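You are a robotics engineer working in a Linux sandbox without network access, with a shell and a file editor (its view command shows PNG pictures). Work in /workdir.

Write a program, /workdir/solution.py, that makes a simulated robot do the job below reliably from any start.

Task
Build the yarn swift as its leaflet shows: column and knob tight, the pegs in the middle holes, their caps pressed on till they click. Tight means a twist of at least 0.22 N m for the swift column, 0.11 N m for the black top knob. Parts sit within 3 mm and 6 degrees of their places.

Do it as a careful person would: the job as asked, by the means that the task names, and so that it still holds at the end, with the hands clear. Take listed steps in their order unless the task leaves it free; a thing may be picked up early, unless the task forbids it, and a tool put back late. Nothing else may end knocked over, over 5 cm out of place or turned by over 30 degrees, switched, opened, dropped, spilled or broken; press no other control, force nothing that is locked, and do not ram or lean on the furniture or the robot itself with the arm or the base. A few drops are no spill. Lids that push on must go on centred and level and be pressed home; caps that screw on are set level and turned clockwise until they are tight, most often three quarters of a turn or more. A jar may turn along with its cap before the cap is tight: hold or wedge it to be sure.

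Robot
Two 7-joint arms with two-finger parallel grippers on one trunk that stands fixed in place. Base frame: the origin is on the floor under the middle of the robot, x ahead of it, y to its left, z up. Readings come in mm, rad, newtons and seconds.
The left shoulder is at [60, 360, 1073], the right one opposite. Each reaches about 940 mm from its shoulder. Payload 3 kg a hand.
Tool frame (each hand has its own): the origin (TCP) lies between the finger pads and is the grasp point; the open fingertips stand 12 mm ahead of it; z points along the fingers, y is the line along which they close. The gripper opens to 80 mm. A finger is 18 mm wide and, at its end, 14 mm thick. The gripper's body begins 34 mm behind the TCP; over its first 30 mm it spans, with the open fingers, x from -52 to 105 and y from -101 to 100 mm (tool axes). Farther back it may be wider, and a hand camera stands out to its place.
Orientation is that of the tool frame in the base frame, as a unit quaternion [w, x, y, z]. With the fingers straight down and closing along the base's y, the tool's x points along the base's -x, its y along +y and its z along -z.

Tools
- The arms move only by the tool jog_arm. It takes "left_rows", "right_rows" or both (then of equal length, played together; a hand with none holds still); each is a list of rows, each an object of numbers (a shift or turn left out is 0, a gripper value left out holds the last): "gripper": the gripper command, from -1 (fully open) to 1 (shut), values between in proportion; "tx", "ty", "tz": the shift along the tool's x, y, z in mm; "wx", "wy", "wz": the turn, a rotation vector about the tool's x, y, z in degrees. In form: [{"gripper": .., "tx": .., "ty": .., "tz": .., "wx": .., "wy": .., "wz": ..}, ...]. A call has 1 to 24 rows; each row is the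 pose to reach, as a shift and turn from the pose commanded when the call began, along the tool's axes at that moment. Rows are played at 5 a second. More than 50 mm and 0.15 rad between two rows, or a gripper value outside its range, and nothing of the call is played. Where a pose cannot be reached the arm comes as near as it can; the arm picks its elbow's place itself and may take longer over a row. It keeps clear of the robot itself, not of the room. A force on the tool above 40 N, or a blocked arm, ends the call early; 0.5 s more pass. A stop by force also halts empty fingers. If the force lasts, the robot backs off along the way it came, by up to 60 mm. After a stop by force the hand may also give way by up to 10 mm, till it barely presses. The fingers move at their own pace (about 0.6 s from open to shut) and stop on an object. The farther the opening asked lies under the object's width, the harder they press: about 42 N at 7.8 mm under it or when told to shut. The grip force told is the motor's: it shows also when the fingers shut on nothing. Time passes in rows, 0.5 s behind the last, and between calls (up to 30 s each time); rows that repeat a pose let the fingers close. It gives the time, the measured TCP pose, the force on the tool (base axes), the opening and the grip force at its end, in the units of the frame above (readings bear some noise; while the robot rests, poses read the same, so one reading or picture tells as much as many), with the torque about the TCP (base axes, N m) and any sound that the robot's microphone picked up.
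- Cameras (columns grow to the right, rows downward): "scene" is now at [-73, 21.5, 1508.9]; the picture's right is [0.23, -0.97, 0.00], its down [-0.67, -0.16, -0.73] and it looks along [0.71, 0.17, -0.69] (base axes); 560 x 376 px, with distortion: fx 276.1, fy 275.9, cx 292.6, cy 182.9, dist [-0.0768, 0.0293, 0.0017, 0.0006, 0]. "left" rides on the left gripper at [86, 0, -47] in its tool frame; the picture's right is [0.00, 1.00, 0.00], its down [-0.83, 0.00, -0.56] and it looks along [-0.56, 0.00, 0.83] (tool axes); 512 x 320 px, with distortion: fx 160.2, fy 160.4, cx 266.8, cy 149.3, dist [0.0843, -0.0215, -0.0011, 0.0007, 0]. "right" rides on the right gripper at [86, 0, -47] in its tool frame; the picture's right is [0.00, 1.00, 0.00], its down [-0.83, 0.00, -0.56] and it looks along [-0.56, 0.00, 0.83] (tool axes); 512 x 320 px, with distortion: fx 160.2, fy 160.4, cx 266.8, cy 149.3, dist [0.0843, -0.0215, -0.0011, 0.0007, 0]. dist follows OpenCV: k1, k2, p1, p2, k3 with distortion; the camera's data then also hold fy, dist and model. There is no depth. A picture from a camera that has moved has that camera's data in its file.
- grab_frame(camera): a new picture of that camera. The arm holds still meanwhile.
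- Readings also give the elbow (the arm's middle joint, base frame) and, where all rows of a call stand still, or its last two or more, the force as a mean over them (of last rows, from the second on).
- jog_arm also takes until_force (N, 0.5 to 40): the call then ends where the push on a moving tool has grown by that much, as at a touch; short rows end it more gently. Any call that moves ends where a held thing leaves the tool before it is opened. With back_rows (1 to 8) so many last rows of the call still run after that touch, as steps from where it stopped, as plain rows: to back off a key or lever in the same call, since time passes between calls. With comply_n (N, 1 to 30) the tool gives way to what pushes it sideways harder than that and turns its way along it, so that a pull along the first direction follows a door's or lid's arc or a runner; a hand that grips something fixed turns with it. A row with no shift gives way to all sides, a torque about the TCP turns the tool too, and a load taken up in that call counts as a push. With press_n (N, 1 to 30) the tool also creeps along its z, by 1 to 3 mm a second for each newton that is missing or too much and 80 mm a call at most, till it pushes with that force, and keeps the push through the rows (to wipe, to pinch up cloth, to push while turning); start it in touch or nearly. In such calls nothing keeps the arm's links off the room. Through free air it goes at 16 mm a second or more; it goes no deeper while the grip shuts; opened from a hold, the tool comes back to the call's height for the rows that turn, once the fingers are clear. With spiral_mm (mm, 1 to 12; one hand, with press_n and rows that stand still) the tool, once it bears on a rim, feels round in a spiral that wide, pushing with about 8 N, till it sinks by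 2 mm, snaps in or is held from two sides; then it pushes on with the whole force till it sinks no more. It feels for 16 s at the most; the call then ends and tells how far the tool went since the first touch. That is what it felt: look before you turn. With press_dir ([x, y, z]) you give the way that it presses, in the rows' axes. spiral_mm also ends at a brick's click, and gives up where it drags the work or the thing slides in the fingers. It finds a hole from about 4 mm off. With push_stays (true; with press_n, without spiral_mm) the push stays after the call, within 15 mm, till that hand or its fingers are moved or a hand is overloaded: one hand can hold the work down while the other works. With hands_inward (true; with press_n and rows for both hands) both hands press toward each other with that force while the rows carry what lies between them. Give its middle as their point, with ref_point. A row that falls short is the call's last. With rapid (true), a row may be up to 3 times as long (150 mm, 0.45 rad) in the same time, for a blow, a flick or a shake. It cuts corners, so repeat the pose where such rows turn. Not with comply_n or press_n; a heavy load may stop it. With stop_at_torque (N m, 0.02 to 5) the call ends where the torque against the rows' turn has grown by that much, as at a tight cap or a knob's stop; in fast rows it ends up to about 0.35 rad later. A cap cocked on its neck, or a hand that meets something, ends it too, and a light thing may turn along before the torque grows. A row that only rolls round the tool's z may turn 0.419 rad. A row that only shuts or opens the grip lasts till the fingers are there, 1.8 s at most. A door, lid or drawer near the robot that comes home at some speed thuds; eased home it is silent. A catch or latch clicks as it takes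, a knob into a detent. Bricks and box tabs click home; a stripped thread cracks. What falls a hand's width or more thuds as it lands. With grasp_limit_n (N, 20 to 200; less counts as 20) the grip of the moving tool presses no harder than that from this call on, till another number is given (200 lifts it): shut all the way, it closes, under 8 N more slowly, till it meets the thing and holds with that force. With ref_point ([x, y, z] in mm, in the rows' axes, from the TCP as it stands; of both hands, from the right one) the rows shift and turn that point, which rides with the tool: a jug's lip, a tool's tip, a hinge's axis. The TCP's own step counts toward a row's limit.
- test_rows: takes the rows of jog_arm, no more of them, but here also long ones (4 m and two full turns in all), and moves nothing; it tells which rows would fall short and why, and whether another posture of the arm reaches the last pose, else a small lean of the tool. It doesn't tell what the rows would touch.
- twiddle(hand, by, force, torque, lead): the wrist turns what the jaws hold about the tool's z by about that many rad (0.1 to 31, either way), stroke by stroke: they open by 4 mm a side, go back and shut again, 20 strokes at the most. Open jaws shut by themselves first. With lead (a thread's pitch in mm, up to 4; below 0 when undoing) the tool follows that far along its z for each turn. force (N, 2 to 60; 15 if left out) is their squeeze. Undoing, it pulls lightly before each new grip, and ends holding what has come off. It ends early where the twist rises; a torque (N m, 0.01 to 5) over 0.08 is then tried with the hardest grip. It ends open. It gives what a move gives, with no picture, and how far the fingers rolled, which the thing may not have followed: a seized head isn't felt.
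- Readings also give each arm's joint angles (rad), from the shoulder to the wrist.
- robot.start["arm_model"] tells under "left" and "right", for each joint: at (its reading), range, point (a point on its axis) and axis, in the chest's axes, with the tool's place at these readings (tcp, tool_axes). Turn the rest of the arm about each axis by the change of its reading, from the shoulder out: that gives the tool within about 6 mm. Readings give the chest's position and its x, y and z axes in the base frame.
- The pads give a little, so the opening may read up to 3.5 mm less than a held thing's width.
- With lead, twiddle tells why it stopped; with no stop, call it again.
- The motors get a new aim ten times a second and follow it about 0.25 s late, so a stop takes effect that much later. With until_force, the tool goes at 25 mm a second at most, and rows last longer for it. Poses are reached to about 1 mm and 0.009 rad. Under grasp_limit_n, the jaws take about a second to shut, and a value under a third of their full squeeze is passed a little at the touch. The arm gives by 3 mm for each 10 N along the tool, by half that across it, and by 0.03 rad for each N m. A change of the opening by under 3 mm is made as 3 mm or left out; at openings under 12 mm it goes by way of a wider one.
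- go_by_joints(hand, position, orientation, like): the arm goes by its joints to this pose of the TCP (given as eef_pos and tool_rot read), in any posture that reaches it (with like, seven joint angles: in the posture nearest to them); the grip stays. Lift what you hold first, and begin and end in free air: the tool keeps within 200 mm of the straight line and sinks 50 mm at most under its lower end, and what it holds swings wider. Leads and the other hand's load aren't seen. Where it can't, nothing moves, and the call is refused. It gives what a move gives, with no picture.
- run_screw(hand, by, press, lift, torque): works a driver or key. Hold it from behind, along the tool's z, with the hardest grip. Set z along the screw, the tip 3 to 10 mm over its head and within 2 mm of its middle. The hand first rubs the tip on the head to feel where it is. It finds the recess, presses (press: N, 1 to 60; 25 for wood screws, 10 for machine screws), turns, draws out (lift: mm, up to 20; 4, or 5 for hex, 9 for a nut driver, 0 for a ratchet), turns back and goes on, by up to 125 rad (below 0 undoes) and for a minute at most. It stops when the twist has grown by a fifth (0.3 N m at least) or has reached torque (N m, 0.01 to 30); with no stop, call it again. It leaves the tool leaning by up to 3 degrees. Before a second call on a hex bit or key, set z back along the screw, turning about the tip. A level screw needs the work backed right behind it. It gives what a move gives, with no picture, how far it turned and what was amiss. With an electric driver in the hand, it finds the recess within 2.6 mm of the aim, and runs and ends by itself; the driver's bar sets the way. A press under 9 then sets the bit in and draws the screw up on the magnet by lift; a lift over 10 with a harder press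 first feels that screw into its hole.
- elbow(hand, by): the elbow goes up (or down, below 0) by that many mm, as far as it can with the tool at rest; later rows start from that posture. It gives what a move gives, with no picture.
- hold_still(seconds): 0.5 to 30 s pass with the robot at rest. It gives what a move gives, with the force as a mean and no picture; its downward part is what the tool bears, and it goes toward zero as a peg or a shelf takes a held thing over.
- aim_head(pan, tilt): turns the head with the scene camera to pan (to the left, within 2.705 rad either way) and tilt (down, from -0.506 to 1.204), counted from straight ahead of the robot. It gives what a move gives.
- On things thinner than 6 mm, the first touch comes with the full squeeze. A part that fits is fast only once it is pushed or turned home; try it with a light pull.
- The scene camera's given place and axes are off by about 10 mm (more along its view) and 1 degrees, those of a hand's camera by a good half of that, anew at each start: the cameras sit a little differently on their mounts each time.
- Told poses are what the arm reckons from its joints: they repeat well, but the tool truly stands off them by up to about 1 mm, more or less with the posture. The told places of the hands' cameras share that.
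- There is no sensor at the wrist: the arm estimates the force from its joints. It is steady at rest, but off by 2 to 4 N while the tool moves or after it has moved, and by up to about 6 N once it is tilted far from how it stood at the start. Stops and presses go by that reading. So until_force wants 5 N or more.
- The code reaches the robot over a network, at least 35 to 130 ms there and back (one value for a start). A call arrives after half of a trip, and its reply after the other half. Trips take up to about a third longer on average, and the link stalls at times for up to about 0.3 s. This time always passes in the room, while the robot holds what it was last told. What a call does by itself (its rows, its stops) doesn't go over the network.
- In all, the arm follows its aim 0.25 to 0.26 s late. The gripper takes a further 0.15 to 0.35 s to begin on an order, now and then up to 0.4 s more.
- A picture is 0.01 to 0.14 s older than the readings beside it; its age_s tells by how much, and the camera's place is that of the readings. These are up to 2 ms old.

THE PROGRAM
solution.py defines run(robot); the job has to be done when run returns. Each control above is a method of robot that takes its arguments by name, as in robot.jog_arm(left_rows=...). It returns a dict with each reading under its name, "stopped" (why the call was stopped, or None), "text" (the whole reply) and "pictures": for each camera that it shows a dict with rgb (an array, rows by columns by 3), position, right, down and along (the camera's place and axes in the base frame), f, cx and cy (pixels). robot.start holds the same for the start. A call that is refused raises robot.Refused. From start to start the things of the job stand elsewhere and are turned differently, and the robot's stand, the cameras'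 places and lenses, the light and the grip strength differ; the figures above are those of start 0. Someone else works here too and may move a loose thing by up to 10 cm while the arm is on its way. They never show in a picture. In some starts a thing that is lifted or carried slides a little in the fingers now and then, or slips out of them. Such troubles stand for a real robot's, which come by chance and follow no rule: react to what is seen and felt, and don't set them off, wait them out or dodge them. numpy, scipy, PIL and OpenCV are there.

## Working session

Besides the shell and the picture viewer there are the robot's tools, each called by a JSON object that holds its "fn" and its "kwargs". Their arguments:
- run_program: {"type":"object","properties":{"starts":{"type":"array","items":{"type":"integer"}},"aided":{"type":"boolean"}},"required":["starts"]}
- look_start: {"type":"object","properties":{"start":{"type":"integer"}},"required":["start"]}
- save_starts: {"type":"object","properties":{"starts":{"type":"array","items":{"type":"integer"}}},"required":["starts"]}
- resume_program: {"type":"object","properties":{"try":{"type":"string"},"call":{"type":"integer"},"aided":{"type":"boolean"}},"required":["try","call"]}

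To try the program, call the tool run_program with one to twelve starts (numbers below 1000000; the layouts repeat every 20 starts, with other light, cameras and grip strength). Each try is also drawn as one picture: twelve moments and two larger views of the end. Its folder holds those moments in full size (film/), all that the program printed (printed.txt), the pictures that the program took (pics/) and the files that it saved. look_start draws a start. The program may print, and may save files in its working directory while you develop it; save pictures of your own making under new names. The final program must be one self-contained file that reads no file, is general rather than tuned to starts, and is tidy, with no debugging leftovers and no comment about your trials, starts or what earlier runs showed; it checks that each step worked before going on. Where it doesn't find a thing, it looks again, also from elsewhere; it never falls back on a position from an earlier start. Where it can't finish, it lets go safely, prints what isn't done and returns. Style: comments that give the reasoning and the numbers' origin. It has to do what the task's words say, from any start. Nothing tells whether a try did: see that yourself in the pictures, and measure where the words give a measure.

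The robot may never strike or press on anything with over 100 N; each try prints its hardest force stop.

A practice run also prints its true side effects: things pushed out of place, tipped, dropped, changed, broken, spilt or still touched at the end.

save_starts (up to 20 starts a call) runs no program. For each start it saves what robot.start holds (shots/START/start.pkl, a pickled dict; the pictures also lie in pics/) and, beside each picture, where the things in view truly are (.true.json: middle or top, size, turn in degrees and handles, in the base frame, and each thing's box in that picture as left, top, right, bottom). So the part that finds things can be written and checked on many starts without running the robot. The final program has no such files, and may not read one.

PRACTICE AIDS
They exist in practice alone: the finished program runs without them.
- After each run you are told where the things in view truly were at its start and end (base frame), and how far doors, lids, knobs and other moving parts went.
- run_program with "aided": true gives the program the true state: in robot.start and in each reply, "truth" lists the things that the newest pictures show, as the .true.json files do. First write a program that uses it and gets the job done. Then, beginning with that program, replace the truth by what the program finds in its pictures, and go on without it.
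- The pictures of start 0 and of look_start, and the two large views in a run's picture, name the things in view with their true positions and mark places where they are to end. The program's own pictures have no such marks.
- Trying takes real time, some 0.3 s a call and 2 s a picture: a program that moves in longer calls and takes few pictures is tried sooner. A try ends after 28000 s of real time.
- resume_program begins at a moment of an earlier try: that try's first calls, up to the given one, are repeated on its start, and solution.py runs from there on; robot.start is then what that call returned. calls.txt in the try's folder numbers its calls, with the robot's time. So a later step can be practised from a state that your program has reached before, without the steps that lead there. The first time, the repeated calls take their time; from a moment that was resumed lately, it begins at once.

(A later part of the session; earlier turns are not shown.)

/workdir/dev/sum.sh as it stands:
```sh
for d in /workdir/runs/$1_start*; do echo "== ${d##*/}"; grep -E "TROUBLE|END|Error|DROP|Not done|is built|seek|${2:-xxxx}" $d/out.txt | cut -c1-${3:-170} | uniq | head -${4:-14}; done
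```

{"fn": "run_program", "kwargs": {"starts": [204,205,206,207,208,209,210,211,212,213,214,215], "aided": true}}

```text
start 204: the program ran to its end; ended at 1139 s after 751 calls; force stops 0; side effects: none; picture: runs/053_start204/film.png
truly, at the start (base frame, mm): studded swift foot middle [631.0, 14.0, 762.0], turned 176.0 degrees; cross foot middle [477.0, -50.0, 756.0], turned -43.0 degrees; white bearing ring middle [768.0, 234.0, 748.0], turned 56.0 degrees; brass washer middle [814.0, 205.0, 747.0], turned 65.0 degrees; pale swift arm middle [718.0, 131.0, 755.0], turned -45.0 degrees; dark swift arm middle [760.0, 173.0, 755.0], turned -45.0 degrees; skein peg middle [369.0, -48.0, 791.0], turned -137.0 degrees; skein peg middle [398.0, -79.0, 791.0], turned -137.0 degrees; skein peg middle [426.0, -110.0, 791.0], turned -137.0 degrees; skein peg middle [455.0, -141.0, 791.0], turned -137.0 degrees; swift column middle [413.0, -178.0, 785.0], turned 9.0 degrees; black top knob middle [465.0, -228.0, 757.0], turned 62.0 degrees; green peg cap middle [289.0, -112.0, 754.0], turned 61.0 degrees; green peg cap middle [339.0, -156.0, 754.0], turned 154.0 degrees; green peg cap middle [498.0, -315.0, 754.0], turned 59.0 degrees; green peg cap middle [581.0, -184.0, 754.0], turned -105.0 degrees
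truly, at the end (base frame, mm): studded swift foot middle [622.0, 18.0, 762.0], turned 176.0 degrees; cross foot middle [622.0, 19.0, 756.0], turned -94.0 degrees; brass washer middle [622.0, 19.0, 835.0], turned -60.0 degrees; pale swift arm middle [622.0, 19.0, 823.0], turned 178.0 degrees; dark swift arm middle [622.0, 19.0, 823.0], turned -94.0 degrees; skein peg middle [613.0, -96.0, 861.0], turned -137.0 degrees; skein peg middle [507.0, 23.0, 861.0], turned -66.0 degrees; skein peg middle [630.0, 134.0, 861.0], turned -174.0 degrees; skein peg middle [737.0, 14.0, 861.0], turned -66.0 degrees; swift column middle [622.0, 18.0, 807.0], turned 92.0 degrees; black top knob middle [622.0, 18.0, 851.0], turned -106.0 degrees; green peg cap middle [630.0, 134.0, 902.0], turned 69.0 degrees; green peg cap middle [737.0, 14.0, 902.0], turned -105.0 degrees; green peg cap middle [507.0, 23.0, 902.0], turned 8.0 degrees; green peg cap middle [613.0, -96.0, 902.0], turned 163.0 degrees

start 205: the program ran to its end; ended at 1183 s after 789 calls; force stops 0; side effects: none; picture: runs/053_start205/film.png
truly, at the start (base frame, mm): studded swift foot middle [685.0, 63.0, 762.0], turned -179.0 degrees; cross foot middle [676.0, -89.0, 756.0], turned 25.0 degrees; white bearing ring middle [716.0, 122.0, 748.0], turned 158.0 degrees; brass washer middle [637.0, 142.0, 747.0], turned 4.0 degrees; pale swift arm middle [715.0, 200.0, 755.0], turned 0.0 degrees; dark swift arm middle [790.0, 300.0, 755.0], turned 5.0 degrees; skein peg middle [581.0, -190.0, 791.0], turned -95.0 degrees; skein peg middle [622.0, -194.0, 791.0], turned -95.0 degrees; skein peg middle [664.0, -198.0, 791.0], turned -95.0 degrees; skein peg middle [706.0, -201.0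, 791.0], turned -95.0 degrees; swift column middle [789.0, -196.0, 785.0], turned 123.0 degrees; black top knob middle [895.0, -214.0, 757.0], turned -157.0 degrees; green peg cap middle [589.0, -294.0, 754.0], turned -51.0 degrees; green peg cap middle [656.0, -273.0, 754.0], turned 174.0 degrees; green peg cap middle [733.0, -285.0, 754.0], turned -170.0 degrees; green peg cap middle [844.0, -40.0, 754.0], turned 131.0 degrees
truly, at the end (base frame, mm): studded swift foot middle [654.0, -24.0, 762.0], turned 25.0 degrees; cross foot middle [654.0, -24.0, 756.0], turned 115.0 degrees; brass washer middle [654.0, -24.0, 835.0], turned 61.0 degrees; pale swift arm middle [654.0, -24.0, 823.0], turned -155.0 degrees; dark swift arm middle [654.0, -24.0, 823.0], turned -65.0 degrees; skein peg middle [759.0, 25.0, 861.0], turned 130.0 degrees; skein peg middle [605.0, 80.0, 861.0], turned -171.0 degrees; skein peg middle [550.0, -73.0, 861.0], turned -112.0 degrees; skein peg middle [704.0, -128.0, 861.0], turned -48.0 degrees; swift column middle [654.0, -24.0, 807.0], turned -100.0 degrees; black top knob middle [654.0, -24.0, 851.0], turned 30.0 degrees; green peg cap middle [550.0, -73.0, 902.0], turned -79.0 degrees; green peg cap middle [759.0, 25.0, 902.0], turned 140.0 degrees; green peg cap middle [605.0, 80.0, 902.0], turned -98.0 degrees; green peg cap middle [704.0, -128.0, 902.0], turned 146.0 degrees; blue tension roller middle [540.0, 479.0, 757.0], turned -90.0 degrees

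start 206: the program ran to its end; ended at 1142 s after 766 calls; force stops 1, the hardest at 40 N; side effects: none; picture: runs/053_start206/film.png
truly, at the start (base frame, mm): studded swift foot middle [621.0, 244.0, 762.0], turned -112.0 degrees; cross foot middle [651.0, 46.0, 756.0], turned 2.0 degrees; white bearing ring middle [751.0, 173.0, 748.0], turned 9.0 degrees; brass washer middle [523.0, 150.0, 747.0], turned -179.0 degrees; pale swift arm middle [665.0, 400.0, 755.0], turned 0.0 degrees; dark swift arm middle [648.0, 452.0, 755.0], turned -4.0 degrees; skein peg middle [532.0, -7.0, 791.0], turned -90.0 degrees; skein peg middle [574.0, -7.0, 791.0], turned -90.0 degrees; skein peg middle [616.0, -7.0, 791.0], turned -90.0 degrees; skein peg middle [658.0, -7.0, 791.0], turned -90.0 degrees; swift column middle [786.0, 314.0, 785.0], turned -133.0 degrees; black top knob middle [758.0, 235.0, 757.0], turned -28.0 degrees; green peg cap middle [517.0, 228.0, 754.0], turned -42.0 degrees; green peg cap middle [516.0, -65.0, 754.0], turned -82.0 degrees; green peg cap middle [769.0, -74.0, 754.0], turned 59.0 degrees; green peg cap middle [818.0, -96.0, 754.0], turned -134.0 degrees
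truly, at the end (base frame, mm): studded swift foot middle [648.0, 192.0, 762.0], turned -143.0 degrees; cross foot middle [647.0, 192.0, 756.0], turned -53.0 degrees; brass washer middle [648.0, 193.0, 835.0], turned 155.0 degrees; pale swift arm middle [648.0, 192.0, 823.0], turned -143.0 degrees; dark swift arm middle [647.0, 192.0, 823.0], turned -52.0 degrees; skein peg middle [718.0, 101.0, 861.0], turned -74.0 degrees; skein peg middle [556.0, 122.0, 861.0], turned 158.0 degrees; skein peg middle [576.0, 283.0, 861.0], turned -107.0 degrees; skein peg middle [739.0, 262.0, 861.0], turned 144.0 degrees; swift column middle [648.0, 192.0, 807.0], turned -72.0 degrees; black top knob middle [648.0, 192.0, 851.0], turned 64.0 degrees; green peg cap middle [718.0, 101.0, 902.0], turned -118.0 degrees; green peg cap middle [739.0, 262.0, 902.0], turned -133.0 degrees; green peg cap middle [556.0, 122.0, 902.0], turned 37.0 degrees; green peg cap middle [576.0, 283.0, 902.0], turned -111.0 degrees; black end cap middle [498.0, 623.0, 751.0], turned -90.0 degrees

start 207: the program ran to its end; ended at 1089 s after 714 calls; force stops 0; side effects: none; picture: runs/053_start207/film.png
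truly, at the start (base frame, mm): studded swift foot middle [614.0, 221.0, 762.0], turned -168.0 degrees; cross foot middle [603.0, 99.0, 756.0], turned 18.0 degrees; white bearing ring middle [615.0, 311.0, 748.0], turned 94.0 degrees; brass washer middle [537.0, 314.0, 747.0], turned 134.0 degrees; pale swift arm middle [654.0, 404.0, 755.0], turned -2.0 degrees; dark swift arm middle [749.0, 479.0, 755.0], turned 6.0 degrees; skein peg middle [548.0, -1.0, 791.0], turned -110.0 degrees; skein peg middle [587.0, -15.0, 791.0], turned -110.0 degrees; skein peg middle [627.0, -30.0, 791.0], turned -110.0 degrees; skein peg middle [666.0, -44.0, 791.0], turned -110.0 degrees; swift column middle [784.0, 141.0, 785.0], turned -132.0 degrees; black top knob middle [885.0, -29.0, 757.0], turned -117.0 degrees; green peg cap middle [485.0, -86.0, 754.0], turned -129.0 degrees; green peg cap middle [656.0, -100.0, 754.0], turned 86.0 degrees; green peg cap middle [784.0, 49.0, 754.0], turned 138.0 degrees; green peg cap middle [724.0, -90.0, 754.0], turned -37.0 degrees
truly, at the end (base frame, mm): studded swift foot middle [648.0, 214.0, 762.0], turned 159.0 degrees; cross foot middle [648.0, 215.0, 756.0], turned -111.0 degrees; brass washer middle [648.0, 214.0, 835.0], turned 161.0 degrees; pale swift arm middle [649.0, 214.0, 823.0], turned -20.0 degrees; dark swift arm middle [649.0, 214.0, 823.0], turned -112.0 degrees; skein peg middle [691.0, 320.0, 861.0], turned -122.0 degrees; skein peg middle [756.0, 174.0, 861.0], turned -65.0 degrees; skein peg middle [605.0, 107.0, 861.0], turned 178.0 degrees; skein peg middle [540.0, 253.0, 861.0], turned -91.0 degrees; swift column middle [648.0, 214.0, 807.0], turned -76.0 degrees; black top knob middle [648.0, 214.0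, 851.0], turned 163.0 degrees; green peg cap middle [540.0, 253.0, 902.0], turned -55.0 degrees; green peg cap middle [756.0, 174.0, 902.0], turned 156.0 degrees; green peg cap middle [691.0, 320.0, 902.0], turned 19.0 degrees; green peg cap middle [605.0, 107.0, 902.0], turned -28.0 degrees; black end cap middle [498.0, 623.0, 751.0], turned -90.0 degrees

start 208: the program ran to its end; ended at 1183 s after 770 calls; force stops 0; side effects: none; picture: runs/053_start208/film.png
truly, at the start (base frame, mm): studded swift foot middle [760.0, 73.0, 762.0], turned -138.0 degrees; cross foot middle [634.0, -41.0, 756.0], turned -46.0 degrees; white bearing ring middle [674.0, 153.0, 748.0], turned 137.0 degrees; brass washer middle [634.0, 190.0, 747.0], turned -159.0 degrees; pale swift arm middle [867.0, 212.0, 755.0], turned -46.0 degrees; dark swift arm middle [930.0, 266.0, 755.0], turned -34.0 degrees; skein peg middle [503.0, -9.0, 791.0], turned -130.0 degrees; skein peg middle [535.0, -36.0, 791.0], turned -130.0 degrees; skein peg middle [568.0, -63.0, 791.0], turned -130.0 degrees; skein peg middle [600.0, -90.0, 791.0], turned -130.0 degrees; swift column middle [717.0, -261.0, 785.0], turned -154.0 degrees; black top knob middle [542.0, -167.0, 757.0], turned 67.0 degrees; green peg cap middle [582.0, 104.0, 754.0], turned 91.0 degrees; green peg cap middle [430.0, -3.0, 754.0], turned -164.0 degrees; green peg cap middle [754.0, -21.0, 754.0], turned -10.0 degrees; green peg cap middle [660.0, -165.0, 754.0], turned 19.0 degrees
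truly, at the end (base frame, mm): studded swift foot middle [709.0, 120.0, 762.0], turned -52.0 degrees; cross foot middle [708.0, 120.0, 756.0], turned -142.0 degrees; brass washer middle [709.0, 120.0, 835.0], turned -151.0 degrees; pale swift arm middle [709.0, 120.0, 823.0], turned -50.0 degrees; dark swift arm middle [709.0, 120.0, 823.0], turned -141.0 degrees; skein peg middle [619.0, 48.0, 861.0], turned 174.0 degrees; skein peg middle [635.0, 209.0, 861.0], turned -110.0 degrees; skein peg middle [798.0, 192.0, 861.0], turned 145.0 degrees; skein peg middle [782.0, 32.0, 861.0], turned -114.0 degrees; swift column middle [709.0, 120.0, 807.0], turned 58.0 degrees; black top knob middle [709.0, 120.0, 851.0], turned 107.0 degrees; green peg cap middle [798.0, 192.0, 902.0], turned 40.0 degrees; green peg cap middle [782.0, 32.0, 902.0], turned -124.0 degrees; green peg cap middle [619.0, 48.0, 902.0], turned -107.0 degrees; green peg cap middle [635.0, 209.0, 902.0], turned 164.0 degrees

start 209: the program ran to its end; ended at 1648 s after 1014 calls; force stops 1, the hardest at 40 N; side effects: none; picture: runs/053_start209/film.png
truly, at the start (base frame, mm): studded swift foot middle [647.0, 127.0, 762.0], turned 37.0 degrees; cross foot middle [738.0, -89.0, 756.0], turned -2.0 degrees; white bearing ring middle [825.0, 112.0, 748.0], turned 162.0 degrees; brass washer middle [817.0, 185.0, 747.0], turned -150.0 degrees; pale swift arm middle [710.0, 252.0, 755.0], turned 0.0 degrees; dark swift arm middle [704.0, 322.0, 755.0], turned -9.0 degrees; skein peg middle [613.0, -185.0, 791.0], turned -75.0 degrees; skein peg middle [654.0, -174.0, 791.0], turned -75.0 degrees; skein peg middle [694.0, -163.0, 791.0], turned -75.0 degrees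; skein peg middle [735.0, -152.0, 791.0], turned -75.0 degrees; swift column middle [747.0, -7.0, 785.0], turned -81.0 degrees; black top knob middle [812.0, -151.0, 757.0], turned 70.0 degrees; green peg cap middle [595.0, -37.0, 754.0], turned -15.0 degrees; green peg cap middle [653.0, -239.0, 754.0], turned 83.0 degrees; green peg cap middle [929.0, -205.0, 754.0], turned 96.0 degrees; green peg cap middle [858.0, -229.0, 754.0], turned -119.0 degrees
truly, at the end (base frame, mm): studded swift foot middle [656.0, 46.0, 762.0], turned 7.0 degrees; cross foot middle [655.0, 47.0, 756.0], turned -83.0 degrees; brass washer middle [656.0, 47.0, 835.0], turned 110.0 degrees; pale swift arm middle [655.0, 47.0, 823.0], turned 8.0 degrees; dark swift arm middle [655.0, 47.0, 823.0], turned -84.0 degrees; skein peg middle [770.0, 62.0, 861.0], turned 58.0 degrees; skein peg middle [643.0, 161.0, 861.0], turned -23.0 degrees; skein peg middle [542.0, 31.0, 861.0], turned -128.0 degrees; skein peg middle [667.0, -68.0, 861.0], turned -60.0 degrees; swift column middle [656.0, 46.0, 807.0], turned 38.0 degrees; black top knob middle [656.0, 46.0, 851.0], turned -98.0 degrees; green peg cap middle [770.0, 62.0, 902.0], turned 6.0 degrees; green peg cap middle [643.0, 161.0, 902.0], turned 119.0 degrees; green peg cap middle [667.0, -68.0, 902.0], turned 174.0 degrees; green peg cap middle [542.0, 31.0, 902.0], turned -172.0 degrees; blue tension roller middle [540.0, 529.0, 757.0], turned -90.0 degrees

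start 210: the program ran to its end; ended at 1130 s after 725 calls; force stops 0; side effects: none; picture: runs/053_start210/film.png
truly, at the start (base frame, mm): studded swift foot middle [715.0, 125.0, 762.0], turned -90.0 degrees; cross foot middle [666.0, -43.0, 756.0], turned -173.0 degrees; white bearing ring middle [643.0, 60.0, 748.0], turned 11.0 degrees; brass washer middle [641.0, 225.0, 747.0], turned -99.0 degrees; pale swift arm middle [699.0, 302.0, 755.0], turned -5.0 degrees; dark swift arm middle [725.0, 373.0, 755.0], turned 4.0 degrees; skein peg middle [577.0, -115.0, 791.0], turned -88.0 degrees; skein peg middle [619.0, -114.0, 791.0], turned -88.0 degrees; skein peg middle [661.0, -113.0, 791.0], turned -88.0 degrees; skein peg middle [703.0, -112.0, 791.0], turned -88.0 degrees; swift column middle [765.0, -136.0, 785.0], turned 121.0 degrees; black top knob middle [879.0, -175.0, 757.0], turned 73.0 degrees; green peg cap middle [561.0, -191.0, 754.0], turned 45.0 degrees; green peg cap middle [620.0, -187.0, 754.0], turned -95.0 degrees; green peg cap middle [813.0, -192.0, 754.0], turned 67.0 degrees; green peg cap middle [772.0, 108.0, 754.0], turned -51.0 degrees
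truly, at the end (base frame, mm): studded swift foot middle [653.0, 158.0, 762.0], turned -50.0 degrees; cross foot middle [652.0, 157.0, 756.0], turned -139.0 degrees; brass washer middle [652.0, 157.0, 835.0], turned 166.0 degrees; pale swift arm middle [652.0, 157.0, 823.0], turned -48.0 degrees; dark swift arm middle [652.0, 157.0, 823.0], turned -140.0 degrees; skein peg middle [740.0, 231.0, 861.0], turned -135.0 degrees; skein peg middle [730.0, 72.0, 861.0], turned -4.0 degrees; skein peg middle [564.0, 84.0, 861.0], turned 146.0 degrees; skein peg middle [575.0, 243.0, 861.0], turned -123.0 degrees; swift column middle [653.0, 158.0, 807.0], turned -99.0 degrees; black top knob middle [653.0, 158.0, 851.0], turned -128.0 degrees; green peg cap middle [564.0, 84.0, 902.0], turned -3.0 degrees; green peg cap middle [575.0, 243.0, 902.0], turned -63.0 degrees; green peg cap middle [730.0, 72.0, 902.0], turned 139.0 degrees; green peg cap middle [740.0, 231.0, 902.0], turned -170.0 degrees; black end cap middle [548.0, 523.0, 751.0], turned -90.0 degrees

start 211: the program ran to its end; ended at 1144 s after 773 calls; force stops 0; side effects: none; picture: runs/053_start211/film.png
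truly, at the start (base frame, mm): studded swift foot middle [646.0, 179.0, 762.0], turned -122.0 degrees; cross foot middle [611.0, -28.0, 756.0], turned -47.0 degrees; white bearing ring middle [786.0, 57.0, 748.0], turned -150.0 degrees; brass washer middle [765.0, -2.0, 747.0], turned -57.0 degrees; pale swift arm middle [846.0, 211.0, 755.0], turned -48.0 degrees; dark swift arm middle [911.0, 268.0, 755.0], turned -53.0 degrees; skein peg middle [503.0, -1.0, 791.0], turned -137.0 degrees; skein peg middle [532.0, -31.0, 791.0], turned -137.0 degrees; skein peg middle [561.0, -62.0, 791.0], turned -137.0 degrees; skein peg middle [589.0, -93.0, 791.0], turned -137.0 degrees; swift column middle [725.0, -275.0, 785.0], turned 138.0 degrees; black top knob middle [667.0, -232.0, 757.0], turned -127.0 degrees; green peg cap middle [443.0, -48.0, 754.0], turned 149.0 degrees; green peg cap middle [483.0, -108.0, 754.0], turned -108.0 degrees; green peg cap middle [693.0, 64.0, 754.0], turned -157.0 degrees; green peg cap middle [567.0, -170.0, 754.0], turned -128.0 degrees
truly, at the end (base frame, mm): studded swift foot middle [685.0, 141.0, 762.0], turned -98.0 degrees; cross foot middle [685.0, 142.0, 756.0], turned 173.0 degrees; brass washer middle [685.0, 141.0, 835.0], turned -49.0 degrees; pale swift arm middle [685.0, 141.0, 823.0], turned -96.0 degrees; dark swift arm middle [685.0, 141.0, 823.0], turned -8.0 degrees; skein peg middle [799.0, 125.0, 861.0], turned -60.0 degrees; skein peg middle [672.0, 26.0, 861.0], turned -154.0 degrees; skein peg middle [571.0, 157.0, 861.0], turned -83.0 degrees; skein peg middle [697.0, 255.0, 861.0], turned -164.0 degrees; swift column middle [685.0, 141.0, 807.0], turned -176.0 degrees; black top knob middle [685.0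, 141.0, 851.0], turned -59.0 degrees; green peg cap middle [672.0, 26.0, 902.0], turned 147.0 degrees; green peg cap middle [571.0, 157.0, 902.0], turned -43.0 degrees; green peg cap middle [799.0, 125.0, 902.0], turned 155.0 degrees; green peg cap middle [697.0, 255.0, 902.0], turned -133.0 degrees

start 212: the program ran to its end; ended at 1371 s after 853 calls; force stops 0; side effects: none; picture: runs/053_start212/film.png
truly, at the start (base frame, mm): studded swift foot middle [687.0, 10.0, 762.0], turned -99.0 degrees; cross foot middle [660.0, -149.0, 756.0], turned -2.0 degrees; white bearing ring middle [565.0, 24.0, 748.0], turned 41.0 degrees; brass washer middle [747.0, 319.0, 747.0], turned 146.0 degrees; pale swift arm middle [714.0, 199.0, 755.0], turned 6.0 degrees; dark swift arm middle [706.0, 264.0, 755.0], turned 2.0 degrees; skein peg middle [582.0, -207.0, 791.0], turned -90.0 degrees; skein peg middle [624.0, -207.0, 791.0], turned -90.0 degrees; skein peg middle [666.0, -207.0, 791.0], turned -90.0 degrees; skein peg middle [708.0, -207.0, 791.0], turned -90.0 degrees; swift column middle [718.0, -282.0, 785.0], turned -78.0 degrees; black top knob middle [761.0, -82.0, 757.0], turned -76.0 degrees; green peg cap middle [554.0, -277.0, 754.0], turned -9.0 degrees; green peg cap middle [615.0, -264.0, 754.0], turned -74.0 degrees; green peg cap middle [845.0, -85.0, 754.0], turned 19.0 degrees; green peg cap middle [846.0, -227.0, 754.0], turned -161.0 degrees
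truly, at the end (base frame, mm): studded swift foot middle [681.0, 37.0, 762.0], turned -126.0 degrees; cross foot middle [681.0, 37.0, 756.0], turned 144.0 degrees; brass washer middle [681.0, 37.0, 835.0], turned -8.0 degrees; pale swift arm middle [681.0, 37.0, 823.0], turned -126.0 degrees; dark swift arm middle [681.0, 37.0, 823.0], turned -34.0 degrees; skein peg middle [749.0, 129.0, 861.0], turned 172.0 degrees; skein peg middle [585.0, 102.0, 861.0], turned 40.0 degrees; skein peg middle [613.0, -56.0, 861.0], turned -67.0 degrees; skein peg middle [776.0, -28.0, 861.0], turned -6.0 degrees; swift column middle [681.0, 37.0, 807.0], turned 69.0 degrees; black top knob middle [681.0, 37.0, 851.0], turned 8.0 degrees; green peg cap middle [613.0, -56.0, 902.0], turned -15.0 degrees; green peg cap middle [585.0, 102.0, 902.0], turned 12.0 degrees; green peg cap middle [749.0, 129.0, 902.0], turned -155.0 degrees; green peg cap middle [776.0, -28.0, 902.0], turned -63.0 degrees; blue tension roller middle [540.0, 479.0, 757.0], turned -90.0 degrees

start 213: the program ran to its end; ended at 1051 s after 713 calls; force stops 0; side effects: none; picture: runs/053_start213/film.png
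truly, at the start (base frame, mm): studded swift foot middle [670.0, 110.0, 762.0], turned -176.0 degrees; cross foot middle [744.0, 29.0, 756.0], turned -5.0 degrees; white bearing ring middle [712.0, 185.0, 748.0], turned 65.0 degrees; brass washer middle [605.0, -40.0, 747.0], turned 70.0 degrees; pale swift arm middle [699.0, 266.0, 755.0], turned 1.0 degrees; dark swift arm middle [712.0, 328.0, 755.0], turned -2.0 degrees; skein peg middle [597.0, -139.0, 791.0], turned -69.0 degrees; skein peg middle [637.0, -124.0, 791.0], turned -69.0 degrees; skein peg middle [676.0, -108.0, 791.0], turned -69.0 degrees; skein peg middle [715.0, -93.0, 791.0], turned -69.0 degrees; swift column middle [794.0, -42.0, 785.0], turned 145.0 degrees; black top knob middle [780.0, -129.0, 757.0], turned -111.0 degrees; green peg cap middle [533.0, -14.0, 754.0], turned 5.0 degrees; green peg cap middle [673.0, -197.0, 754.0], turned -114.0 degrees; green peg cap middle [895.0, -225.0, 754.0], turned -136.0 degrees; green peg cap middle [842.0, -184.0, 754.0], turned 115.0 degrees
truly, at the end (base frame, mm): studded swift foot middle [668.0, 106.0, 762.0], turned -168.0 degrees; cross foot middle [667.0, 105.0, 756.0], turned -78.0 degrees; brass washer middle [668.0, 106.0, 835.0], turned 51.0 degrees; pale swift arm middle [667.0, 106.0, 823.0], turned 14.0 degrees; dark swift arm middle [667.0, 106.0, 823.0], turned -76.0 degrees; skein peg middle [695.0, -5.0, 861.0], turned -29.0 degrees; skein peg middle [555.0, 78.0, 861.0], turned 59.0 degrees; skein peg middle [639.0, 217.0, 861.0], turned 177.0 degrees; skein peg middle [778.0, 134.0, 861.0], turned 57.0 degrees; swift column middle [668.0, 106.0, 807.0], turned 1.0 degrees; black top knob middle [668.0, 106.0, 851.0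], turned -22.0 degrees; green peg cap middle [778.0, 134.0, 902.0], turned -25.0 degrees; green peg cap middle [555.0, 78.0, 902.0], turned -179.0 degrees; green peg cap middle [695.0, -5.0, 902.0], turned -116.0 degrees; green peg cap middle [639.0, 217.0, 902.0], turned 143.0 degrees; blue tension roller middle [540.0, 529.0, 757.0], turned -90.0 degrees

start 214: the program ran to its end; ended at 1096 s after 725 calls; force stops 0; side effects: none; picture: runs/053_start214/film.png
truly, at the start (base frame, mm): studded swift foot middle [740.0, 38.0, 762.0], turned 159.0 degrees; cross foot middle [563.0, 99.0, 756.0], turned 96.0 degrees; white bearing ring middle [784.0, 264.0, 748.0], turned 57.0 degrees; brass washer middle [590.0, 260.0, 747.0], turned 78.0 degrees; pale swift arm middle [707.0, 343.0, 755.0], turned 1.0 degrees; dark swift arm middle [799.0, 437.0, 755.0], turned -175.0 degrees; skein peg middle [582.0, -57.0, 791.0], turned -90.0 degrees; skein peg middle [624.0, -57.0, 791.0], turned -90.0 degrees; skein peg middle [666.0, -57.0, 791.0], turned -90.0 degrees; skein peg middle [708.0, -57.0, 791.0], turned -90.0 degrees; swift column middle [818.0, 134.0, 785.0], turned -105.0 degrees; black top knob middle [729.0, -135.0, 757.0], turned 91.0 degrees; green peg cap middle [569.0, -120.0, 754.0], turned 160.0 degrees; green peg cap middle [640.0, -138.0, 754.0], turned 4.0 degrees; green peg cap middle [843.0, -108.0, 754.0], turned 130.0 degrees; green peg cap middle [777.0, -88.0, 754.0], turned 61.0 degrees
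truly, at the end (base frame, mm): studded swift foot middle [700.0, 124.0, 762.0], turned 53.0 degrees; cross foot middle [699.0, 124.0, 756.0], turned 144.0 degrees; brass washer middle [699.0, 124.0, 835.0], turned 117.0 degrees; pale swift arm middle [700.0, 124.0, 823.0], turned -127.0 degrees; dark swift arm middle [700.0, 124.0, 823.0], turned 145.0 degrees; skein peg middle [794.0, 58.0, 861.0], turned -144.0 degrees; skein peg middle [630.0, 32.0, 861.0], turned 104.0 degrees; skein peg middle [605.0, 190.0, 861.0], turned -96.0 degrees; skein peg middle [768.0, 216.0, 861.0], turned -29.0 degrees; swift column middle [700.0, 124.0, 807.0], turned -55.0 degrees; black top knob middle [700.0, 124.0, 851.0], turned -140.0 degrees; green peg cap middle [768.0, 216.0, 902.0], turned 92.0 degrees; green peg cap middle [793.0, 58.0, 902.0], turned 107.0 degrees; green peg cap middle [630.0, 32.0, 902.0], turned 129.0 degrees; green peg cap middle [605.0, 190.0, 902.0], turned 100.0 degrees; black end cap middle [548.0, 573.0, 751.0], turned -90.0 degrees

start 215: the program ran to its end; ended at 1143 s after 755 calls; force stops 0; side effects: none; picture: runs/053_start215/film.png
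truly, at the start (base frame, mm): studded swift foot middle [709.0, 37.0, 762.0], turned 2.0 degrees; cross foot middle [666.0, -102.0, 756.0], turned -2.0 degrees; white bearing ring middle [640.0, 115.0, 748.0], turned -145.0 degrees; brass washer middle [727.0, 174.0, 747.0], turned -138.0 degrees; pale swift arm middle [690.0, 227.0, 755.0], turned 3.0 degrees; dark swift arm middle [693.0, 326.0, 755.0], turned 7.0 degrees; skein peg middle [577.0, -161.0, 791.0], turned -90.0 degrees; skein peg middle [619.0, -161.0, 791.0], turned -90.0 degrees; skein peg middle [661.0, -161.0, 791.0], turned -90.0 degrees; skein peg middle [703.0, -161.0, 791.0], turned -90.0 degrees; swift column middle [830.0, -125.0, 785.0], turned -118.0 degrees; black top knob middle [787.0, -32.0, 757.0], turned -39.0 degrees; green peg cap middle [573.0, -238.0, 754.0], turned 30.0 degrees; green peg cap middle [633.0, -220.0, 754.0], turned -116.0 degrees; green peg cap middle [835.0, -202.0, 754.0], turned 55.0 degrees; green peg cap middle [821.0, -252.0, 754.0], turned -121.0 degrees
truly, at the end (base frame, mm): studded swift foot middle [667.0, 26.0, 762.0], turned 10.0 degrees; cross foot middle [667.0, 25.0, 756.0], turned 100.0 degrees; brass washer middle [667.0, 26.0, 835.0], turned -71.0 degrees; pale swift arm middle [666.0, 26.0, 823.0], turned 12.0 degrees; dark swift arm middle [666.0, 26.0, 823.0], turned -80.0 degrees; skein peg middle [779.0, 50.0, 861.0], turned 54.0 degrees; skein peg middle [646.0, 139.0, 861.0], turned 174.0 degrees; skein peg middle [554.0, 2.0, 861.0], turned 73.0 degrees; skein peg middle [686.0, -87.0, 861.0], turned -75.0 degrees; swift column middle [667.0, 26.0, 807.0], turned 23.0 degrees; black top knob middle [667.0, 26.0, 851.0],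 turned 120.0 degrees; green peg cap middle [779.0, 50.0, 902.0], turned 128.0 degrees; green peg cap middle [686.0, -87.0, 902.0], turned -72.0 degrees; green peg cap middle [554.0, 2.0, 902.0], turned 8.0 degrees; green peg cap middle [646.0, 139.0, 902.0], turned -81.0 degrees; blue tension roller middle [540.0, 529.0, 757.0], turned -90.0 degrees
```

```bash
cd /workdir; bash dev/sum.sh 053 "twist of|knob (True|False)|inspected|!#.*(force|N)" 190 20; ls runs/053_start204 | head -30 | tr '\n' ' '
```

```text
== 053_start204
#50 TROUBLE Trouble("the cross foot doesn't show where it should be") @ ['make', 'drag', 'grasp', 'refit']
   #80 seek cross foot -> ('cross d[-0.2 0.2 0.0] y0.4', '[210.1 262.3 11.0]', '', False, '0.81*0.87/400')
The column takes a twist of 0.38 N m.
   knob True steps 11 black d[0.7 0.7 -0.3] studd d[1.0 0.7 -0.2] y0.0 feet -4.1 askew -3.7
   inspected askew 1.6 ['peg d[0.0 1.0 0.3]', 'peg d[0.7 -0.2 -0.0]', 'peg d[0.7 0.5 -0.2]', 'peg d[1.2 0.9 -0.2]']
The yarn swift is built.
END #751 t=1139 cpu 121 mem 243
== 053_start205
#75 TROUBLE Trouble("the studded foot doesn't show where it should be") @ ['make', 'mount', 'take', 'grasp', 'refit']
   #101 seek studded foot -> ('studd d[-0.1 0.3 0.0] y-0.3', '[124.0 332.3 11.0]', '', False, '0.72*0.75/594')
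The column takes a twist of 0.33 N m.
   knob True steps 11 black d[0.1 -0.1 0.3] studd d[0.3 0.1 0.3] y-0.3 feet -5.3 askew -3.4
   inspected askew 0.6 ['peg d[-0.9 -0.1 -0.1]', 'peg d[-0.1 0.2 -0.2]', 'peg d[-0.1 0.2 0.1]', 'peg d[0.3 0.5 -0.2]']
The yarn swift is built.
END #789 t=1183 cpu 141 mem 240
== 053_start206
     !#252 stopped in row 1: the force on the tool passed its limit at 40 N (the readings [] z 68 op 31.6
#252 TROUBLE Trouble('the left hand was stopped: stopped in row 1: the force on the tool passed its limit at 40 N (the readings are from after the stop @ ['finish', 'screw_home', '<genexpr>'
The column takes a twist of 0.41 N m.
   knob True steps 5 black d[-0.6 0.1 -0.2] studd d[-0.4 0.0 -0.2] y0.3 feet -7.7 askew -7.4
   inspected askew 0.0 ['peg d[-0.3 0.1 -0.9]', 'peg d[0.2 0.7 -0.9]', 'peg d[-0.3 0.3 -0.9]', 'peg d[-0.0 0.2 -0.7]']
The yarn swift is built.
END #766 t=1142 cpu 126 mem 240
== 053_start207
The column takes a twist of 0.38 N m.
   knob True steps 11 black d[-0.4 1.0 -0.8] studd d[-0.1 1.2 -0.5] y-0.4 feet -6.4 askew -5.0
   inspected askew 1.1 ['peg d[-0.2 -0.2 -0.9]', 'peg d[0.4 -0.1 -0.8]', 'peg d[0.2 0.8 -0.8]', 'peg d[0.5 0.9 -1.1]']
The yarn swift is built.
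END #714 t=1089 cpu 120 mem 241
== 053_start208
The column takes a twist of 0.39 N m.
   knob True steps 11 black d[0.4 0.4 -0.6] studd d[0.4 0.2 -0.3] y-1.9 feet -9.0 askew -6.2
   inspected askew 2.0 ['peg d[0.7 0.6 -0.4]', 'peg d[0.1 0.6 -0.5]', 'peg d[0.0 -0.1 -0.5]', 'peg d[0.6 0.6 -0.7]']
The yarn swift is built.
END #770 t=1183 cpu 239 mem 244
== 053_start209
     !#86 stopped in row 9: the force on the tool passed its limit at 40 N (the reading [] z 38 op 22.8
#86 TROUBLE Trouble('the green cap met something on its way down') @ ['make', 'carry', 'set_down']
#177 TROUBLE Trouble('the left hand was stopped: stopped in row 4: the held thing left the tool; ') @ ['make', 'mount', 'set_down', 'go', 'move']
#179 TROUBLE Trouble('the studded foot slipped out of the fingers') @ ['free_hand', 'set_down', 'look_at_load', 'check_load']
   #206 seek studded foot -> ('studd d[4.4 -4.3 18.6] y0.5 t90/90', '[114.1 425.2 18.5]', 'fallen', False, '0.71*0.69/546')
   #250 seek studded foot -> ('studd d[-0.6 0.2 0.0] y-0.3', '[125.1 353.6 11.0]', '', False, '0.74*0.79/573')
#263 TROUBLE Trouble('the left hand was stopped: stopped in row 4: the held thing left the tool; ') @ ['make', 'mount', 'set_down', 'go', 'move']
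   #288 seek studded foot -> ('studd d[-0.1 0.2 0.0] y-0.2', '[122.6 354.7 11.0]', '', False, '0.73*0.78/578')
#352 TROUBLE Trouble('the left hand was stopped: stopped in row 9: the held thing left the tool; ') @ ['make', 'mount', 'insert', 'line_up', 'go', 'move']
   #378 seek cross foot -> ('cross d[-0.6 0.7 34.5] y0.2 t94/94', '[136.1 256.1 33.7]', 'fallen', False, '0.82*0.79/403')
   #420 seek cross foot -> ('cross d[-0.0 0.3 0.0] y-0.4', '[211.7 243.8 11.0]', '', False, '0.79*0.79/411')
The column takes a twist of 0.37 N m.
   knob True steps 9 black d[-0.6 0.8 -0.0] studd d[-0.8 1.1 -0.0] y-0.3 feet -8.3 askew -7.7
   inspected askew 0.9 ['peg d[-0.7 0.2 -0.2]', 'peg d[0.5 0.3 -0.4]', 'peg d[-0.1 0.3 -0.5]', 'peg d[-0.1 0.7 -0.4]']
The yarn swift is built.
END #1014 t=1648 cpu 199 mem 239
== 053_start210
The column takes a twist of 0.36 N m.
   knob True steps 11 black d[-1.0 0.8 0.1] studd d[-1.2 0.7 0.1] y0.6 feet -4.3 askew -3.9
   inspected askew 1.8 ['peg d[0.8 -0.6 -1.3]', 'peg d[0.4 -1.3 -0.9]', 'peg d[0.1 -0.9 -0.2]', 'peg d[-0.0 -1.2 -0.5]']
The yarn swift is built.
END #725 t=1129 cpu 114 mem 239
== 053_start211
The column takes a twist of 0.34 N m.
   knob True steps 11 black d[0.2 1.0 -0.4] studd d[0.6 0.6 -0.2] y0.5 feet -7.7 askew -6.7
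   inspected askew 1.2 ['peg d[-0.4 0.3 -0.4]', 'peg d[-0.5 -0.1 -0.5]', 'peg d[0.4 0.5 -0.3]', 'peg d[-0.4 0.5 -0.2]']
The yarn swift is built.
END #773 t=1144 cpu 156 mem 244
== 053_start212
#114 TROUBLE Trouble('the right hand was stopped: stopped in row 1: the held thing left the tool; ') @ ['make', 'carry', 'set_down', 'go', 'move']
   #140 seek green cap -> ('green d[-1.2 -0.4 15.8] t90/90', '[320.7 207.7 11.8]', 'fallen', False, '0.58*0.88/238')
   #184 seek green cap -> ('green d[-0.0 -0.7 15.8] t90/90', '[70.7 250.7 11.8]', 'fallen', False, '0.48*0.78/205')
   #245 seek green cap -> ('green d[-0.0 -0.4 0.0]', '[26.5 292.8 9.0]', '', False, '0.59*0.86/179')
The column takes a twist of 0.22 N m.
   knob True steps 11 black d[0.0 -0.1 -0.0] studd d[-0.1 0.2 -0.0] y-0.4 feet -6.2 askew -4.8
   inspected askew 0.4 ['peg d[-0.7 -0.5 -0.3]', 'peg d[-0.2 -0.8 -0.9]', 'peg d[0.0 -0.1 -0.2]', 'peg d[-0.8 -0.4 -0.2]']
The yarn swift is built.
END #853 t=1371 cpu 220 mem 242
== 053_start213
The column takes a twist of 0.40 N m.
   knob True steps 11 black d[0.2 -0.5 0.2] studd d[0.3 -0.4 0.1] y-0.1 feet -3.1 askew -2.1
   inspected askew 2.3 ['peg d[0.3 0.6 -0.5]', 'peg d[0.2 0.8 -0.3]', 'peg d[0.6 0.6 -0.3]', 'peg d[0.7 0.4 -0.8]']
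The yarn swift is built.
END #713 t=1051 cpu 102 mem 242
== 053_start214
The column takes a twist of 0.40 N m.
   knob True steps 11 black d[-0.5 0.3 0.1] studd d[-0.8 0.5 0.1] y0.5 feet -6.5 askew -5.0
#511 TROUBLE Trouble("the peg doesn't show where it should be") @ ['make', 'mount', 'take', 'grasp', 'look_round']
   #536 seek peg -> ('peg d[-0.3 0.2 -0.4]', '[67.2 118.3 45.6]', '', False, '0.63*0.80/420')
   inspected askew 0.2 ['peg d[-0.7 0.2 -0.4]', 'peg d[0.4 -0.5 -0.4]', 'peg d[0.5 -0.8 -0.2]', 'peg d[-0.7 0.2 -0.4]']
The yarn swift is built.
END #725 t=1096 cpu 110 mem 240
== 053_start215
#66 TROUBLE Trouble("the white ring doesn't show where it should be") @ ['make', 'carry', 'take', 'grasp', 'refit']
   #91 seek white ring -> ('white d[0.1 -0.0 0.0]', '[67.9 365.7 3.0]', '', False, '0.82*0.80/185')
The column takes a twist of 0.35 N m.
   knob True steps 11 black d[0.2 -0.5 -0.3] studd d[-0.0 -0.6 -0.2] y0.4 feet -4.6 askew -3.2
   inspected askew 1.5 ['peg d[0.4 0.0 -0.4]', 'peg d[0.8 0.2 -0.7]', 'peg d[0.1 0.1 -0.5]', 'peg d[0.8 0.2 -0.1]']
The yarn swift is built.
END #755 t=1143 cpu 204 mem 243
calls.txt film film.png log.pkl out.txt pics printed.txt solution.py state_0.pkl state_112.pkl state_129.pkl state_145.pkl state_161.pkl state_177.pkl state_197.pkl state_204.pkl state_226.pkl state_331.pkl state_356.pkl state_378.pkl state_398.pkl state_405.pkl state_425.pkl state_43.pkl state_446.pkl state_50.pkl state_544.pkl state_565.pkl state_585.pkl state_605.pkl 
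```

```bash
cd /workdir; sed -n 1,75p runs/053_start209/out.txt | cut -c1-200; echo; grep -n -B14 -A3 '#252 TROUBLE' runs/053_start206/out.txt | cut -c1-220
```

```text
prepared cpu 41 17 things; site [135.0 320.0 15.0]
#40 t=71 l carry white ring t8 310,388>270,410
   refit white d[1.0 0.0 0.0] 0.77*0.87/39
   refit white d[0.9 0.2 0.0] 0.81*0.79/61
   load white d[0.9 0.2 0.1] in hand [0.7 0.1 13.8] 0.77*0.60/51
   load white d[0.7 0.2 -0.3] in hand [0.8 0.2 13.7] 0.80*0.48/51
     glide z 13.6 lag -0.4 F[-1.7 0.3 0.5] op 31.0 
   refit white d[1.1 0.1 0.0] 0.80*0.74/58
#58 t=126 l drag dark arm t0 188,598>250,590
   refit dark  d[-0.4 0.6 0.0] y0.4 0.87*0.87/147
   refit dark  d[-0.7 0.6 0.0] y0.3 0.77*0.84/221
   refit dark  d[-0.1 0.4 0.0] y0.1 0.83*0.82/171
#70 t=148 r carry green cap t47 412,70>290,50
   refit green d[-1.6 0.7 0.0] 0.50*0.87/29
   refit green d[-0.4 0.3 0.0] 0.69*0.77/52
   load green d[0.3 1.3 0.0] in hand [-4.6 -0.0 17.8] 0.58*0.65/48
   load green d[-0.5 -0.1 0.0] in hand [-4.8 0.0 17.4] 0.69*0.74/48
     !#86 stopped in row 9: the force on the tool passed its limit at 40 N (the reading [] z 38 op 22.8
     glide z 37.6 lag 0.0 F[-1.8 2.9 -1.8] op 22.8 stopped in row 9:
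#86 TROUBLE Trouble('the green cap met something on its way down') @ ['make', 'carry', 'set_down']
Trouble: the green cap met something on its way down.
     glide z 77.9 lag 0.3 F[-1.7 2.6 -1.8] op 22.8 
   load green d[0.6 0.9 -0.5] in hand [-4.7 -0.1 17.5] 0.69*0.58/47
     glide z 16.7 lag 1.0 F[-3.2 1.9 1.0] op 22.8 
   #109 stock; missing [] | tilted: []
#109 t=211 r carry green cap t8 342,46>310,50
   refit green d[-0.2 -0.2 0.0] 0.67*0.89/40
   refit green d[-0.1 -0.5 0.0] 0.64*0.82/71
   load green d[-1.1 -0.5 -0.0] in hand [2.3 -0.1 13.7] 0.41*0.63/49
   load green d[-0.1 0.3 -0.3] in hand [1.6 -0.1 13.8] 0.75*0.81/49
     glide z 14.4 lag 0.2 F[-1.5 0.9 -1.1] op 23.2 
   refit green d[-0.8 -0.0 0.0] 0.67*0.85/68
#126 t=243 l carry green cap t0 79,238>50,170
   refit green d[-0.8 0.2 0.0] 0.59*0.86/36
   refit green d[-0.3 0.4 0.0] 0.59*0.92/60
   load green d[-0.4 0.4 -0.0] in hand [0.4 -0.1 13.2] 0.61*0.91/40
   load green d[-0.6 -0.3 0.4] in hand [0.5 0.1 13.2] 0.69*0.83/43
     glide z 13.3 lag -0.2 F[0.0 1.3 -1.5] op 23.2 
   refit green d[-0.2 -0.1 0.0] 0.64*0.92/58
#145 t=270 r carry green cap t47 412,70>50,50
   refit green d[-0.8 1.3 0.0] 0.60*0.87/29
   refit green d[-0.1 1.1 0.0] 0.62*0.79/52
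   load green d[0.3 0.9 0.0] t0/1 in hand [-4.8 -0.0 17.3] 0.55*0.63/47
   load green d[0.5 0.5 1.4] in hand [-3.8 -0.1 16.1] 0.77*0.80/48
     glide z 15.3 lag 1.3 F[-3.4 2.8 3.5] op 22.9 
   refit green d[0.2 1.0 0.0] 0.72*0.90/49
#165 t=301 l mount studded foot t0 131,402>135,320
   refit studd d[-0.1 0.0 0.0] y0.1 0.77*0.81/107
   refit studd d[0.0 -0.3 0.0] y0.2 0.77*0.81/159
   load studd d[-0.3 -0.9 -0.0] y0.2 in hand [-0.8 0.4 15.6] 0.81*0.73/159
     !#177 stopped in row 4: the held thing left the tool; the commanded pose is now the  ['stopped in row 4: the held t'] z 111 op 20.7
#177 TROUBLE Trouble('the left hand was stopped: stopped in row 4: the held thing left the tool; ') @ ['make', 'mount', 'set_down', 'go', 'move']
Trouble: the left hand was stopped: stopped in row 4: the held thing left the tool; .
     glide z 150.7 lag 0.1 F[0.5 0.2 -1.1] op 0.0 
#179 TROUBLE Trouble('the studded foot slipped out of the fingers') @ ['free_hand', 'set_down', 'look_at_load', 'check_load']
Trouble: the studded foot slipped out of the fingers.
     glide z 200.1 lag 0.1 F[-2.0 -0.1 -1.7] op 10.0 
   #206 seek studded foot -> ('studd d[4.4 -4.3 18.6] y0.5 t90/90', '[114.1 425.2 18.5]', 'fallen', False, '0.71*0.69/546')
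   #206 stock; missing [] | tilted: [('studded swift foot', [625.0, 154.0, 763.0], 90)]
#206 t=380 l tip studded foot t0 120,416>130,350
   refit studd d[4.3 -4.1 18.6] y0.5 t90/90 0.80*0.74/100
   refit studd d[4.4 -3.8 18.1] y0.4 t90/90 0.79*0.72/248
   load studd d[3.5 -3.8 18.2] y0.2 t90/90 in hand [30.8 -11.5 16.2] 0.79*0.70/142
     glide z 36.6 lag 0.3 F[1.1 -1.1 -2.1] op 19.8 
     glide z 44.1 lag -0.2 F[-0.4 0.2 -0.6] op 26.8 
   #250 seek studded foot -> ('studd d[-0.6 0.2 0.0] y-0.3', '[125.1 353.6 11.0]', '', False, '0.74*0.79/573')
   #250 stock; missing [] | tilted: []
#250 t=462 l mount studded foot t0 125,353>135,320
   refit studd d[-0.3 0.2 0.0] y-0.2 0.77*0.83/108
   refit studd d[-0.2 -0.7 0.0] y-0.0 0.72*0.78/159
   load studd d[-0.6 -1.1 0.1] y-0.2 in hand [-0.8 0.3 15.4] 0.81*0.61/158
     !#263 stopped in row 4: the held thing left the tool; the commanded pose is now the  ['stopped in row 4: the held t'] z 107 op 0.0
#263 TROUBLE Trouble('the left hand was stopped: stopped in row 4: the held thing left the tool; ') @ ['make', 'mount', 'set_down', 'go', 'move']
Trouble: the left hand was stopped: stopped in row 4: the held thing left the tool; .
     glide z 200.0 lag 0.0 F[-1.5 0.3 -0.2] op 10.0 

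83-     glide z 81.9 lag 2.3 F[-2.5 0.0 3.7] op 9.4 
84-   swift studd d[0.0 -0.5 0.2] y0.2 0.64*0.62/78 cross d[0.3 0.1 0.3] y0.3 0.62*0.50/73 colum d[-0.0 -0.7 0.3] 0.63*0.67/137 
85-     glide z 81.2 lag 2.5 F[-3.1 0.2 6.9] op 9.4 
86-   swift studd d[0.0 -0.7 0.1] y0.3 0.63*0.58/78 cross d[0.2 -0.2 0.2] y0.3 0.63*0.48/72 colum d[-0.0 -0.9 0.1] 0.65*0.63/143 
87-     glide z 67.9 lag 1.5 F[0.6 0.0 2.0] op 44.5 
88-     glide z 67.9 lag 4.0 F[0.8 0.8 6.8] op 44.5 
89-     glide z 67.8 lag 6.4 F[0.0 0.2 10.4] op 44.5 
90-     glide z 67.7 lag 8.8 F[-2.4 0.8 16.5] op 44.5 
91-     glide z 67.7 lag 11.3 F[-4.9 1.6 20.6] op 44.5 
92-     glide z 67.9 lag 13.9 F[-5.0 1.3 25.6] op 44.5 
93-     glide z 67.9 lag 14.9 F[-4.8 1.2 25.9] op 44.5 
94-     glide z 67.9 lag 15.9 F[-5.6 1.3 27.9] op 44.5 
95-     pressed True [-5.6 1.3 27.9] z 67.9 
96-     !#252 stopped in row 1: the force on the tool passed its limit at 40 N (the readings [] z 68 op 31.6
97:#252 TROUBLE Trouble('the left hand was stopped: stopped in row 1: the force on the tool passed its limit at 40 N (the readings are from after the stop @ ['finish', 'screw_home', '<genexpr>', 'tighten_column', 'mean_t
98-Trouble: the left hand was stopped: stopped in row 1: the force on the tool passed its limit at 40 N ; .
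99-   #269 stock; missing [] | tilted: []
100-#269 t=441 finish column
```

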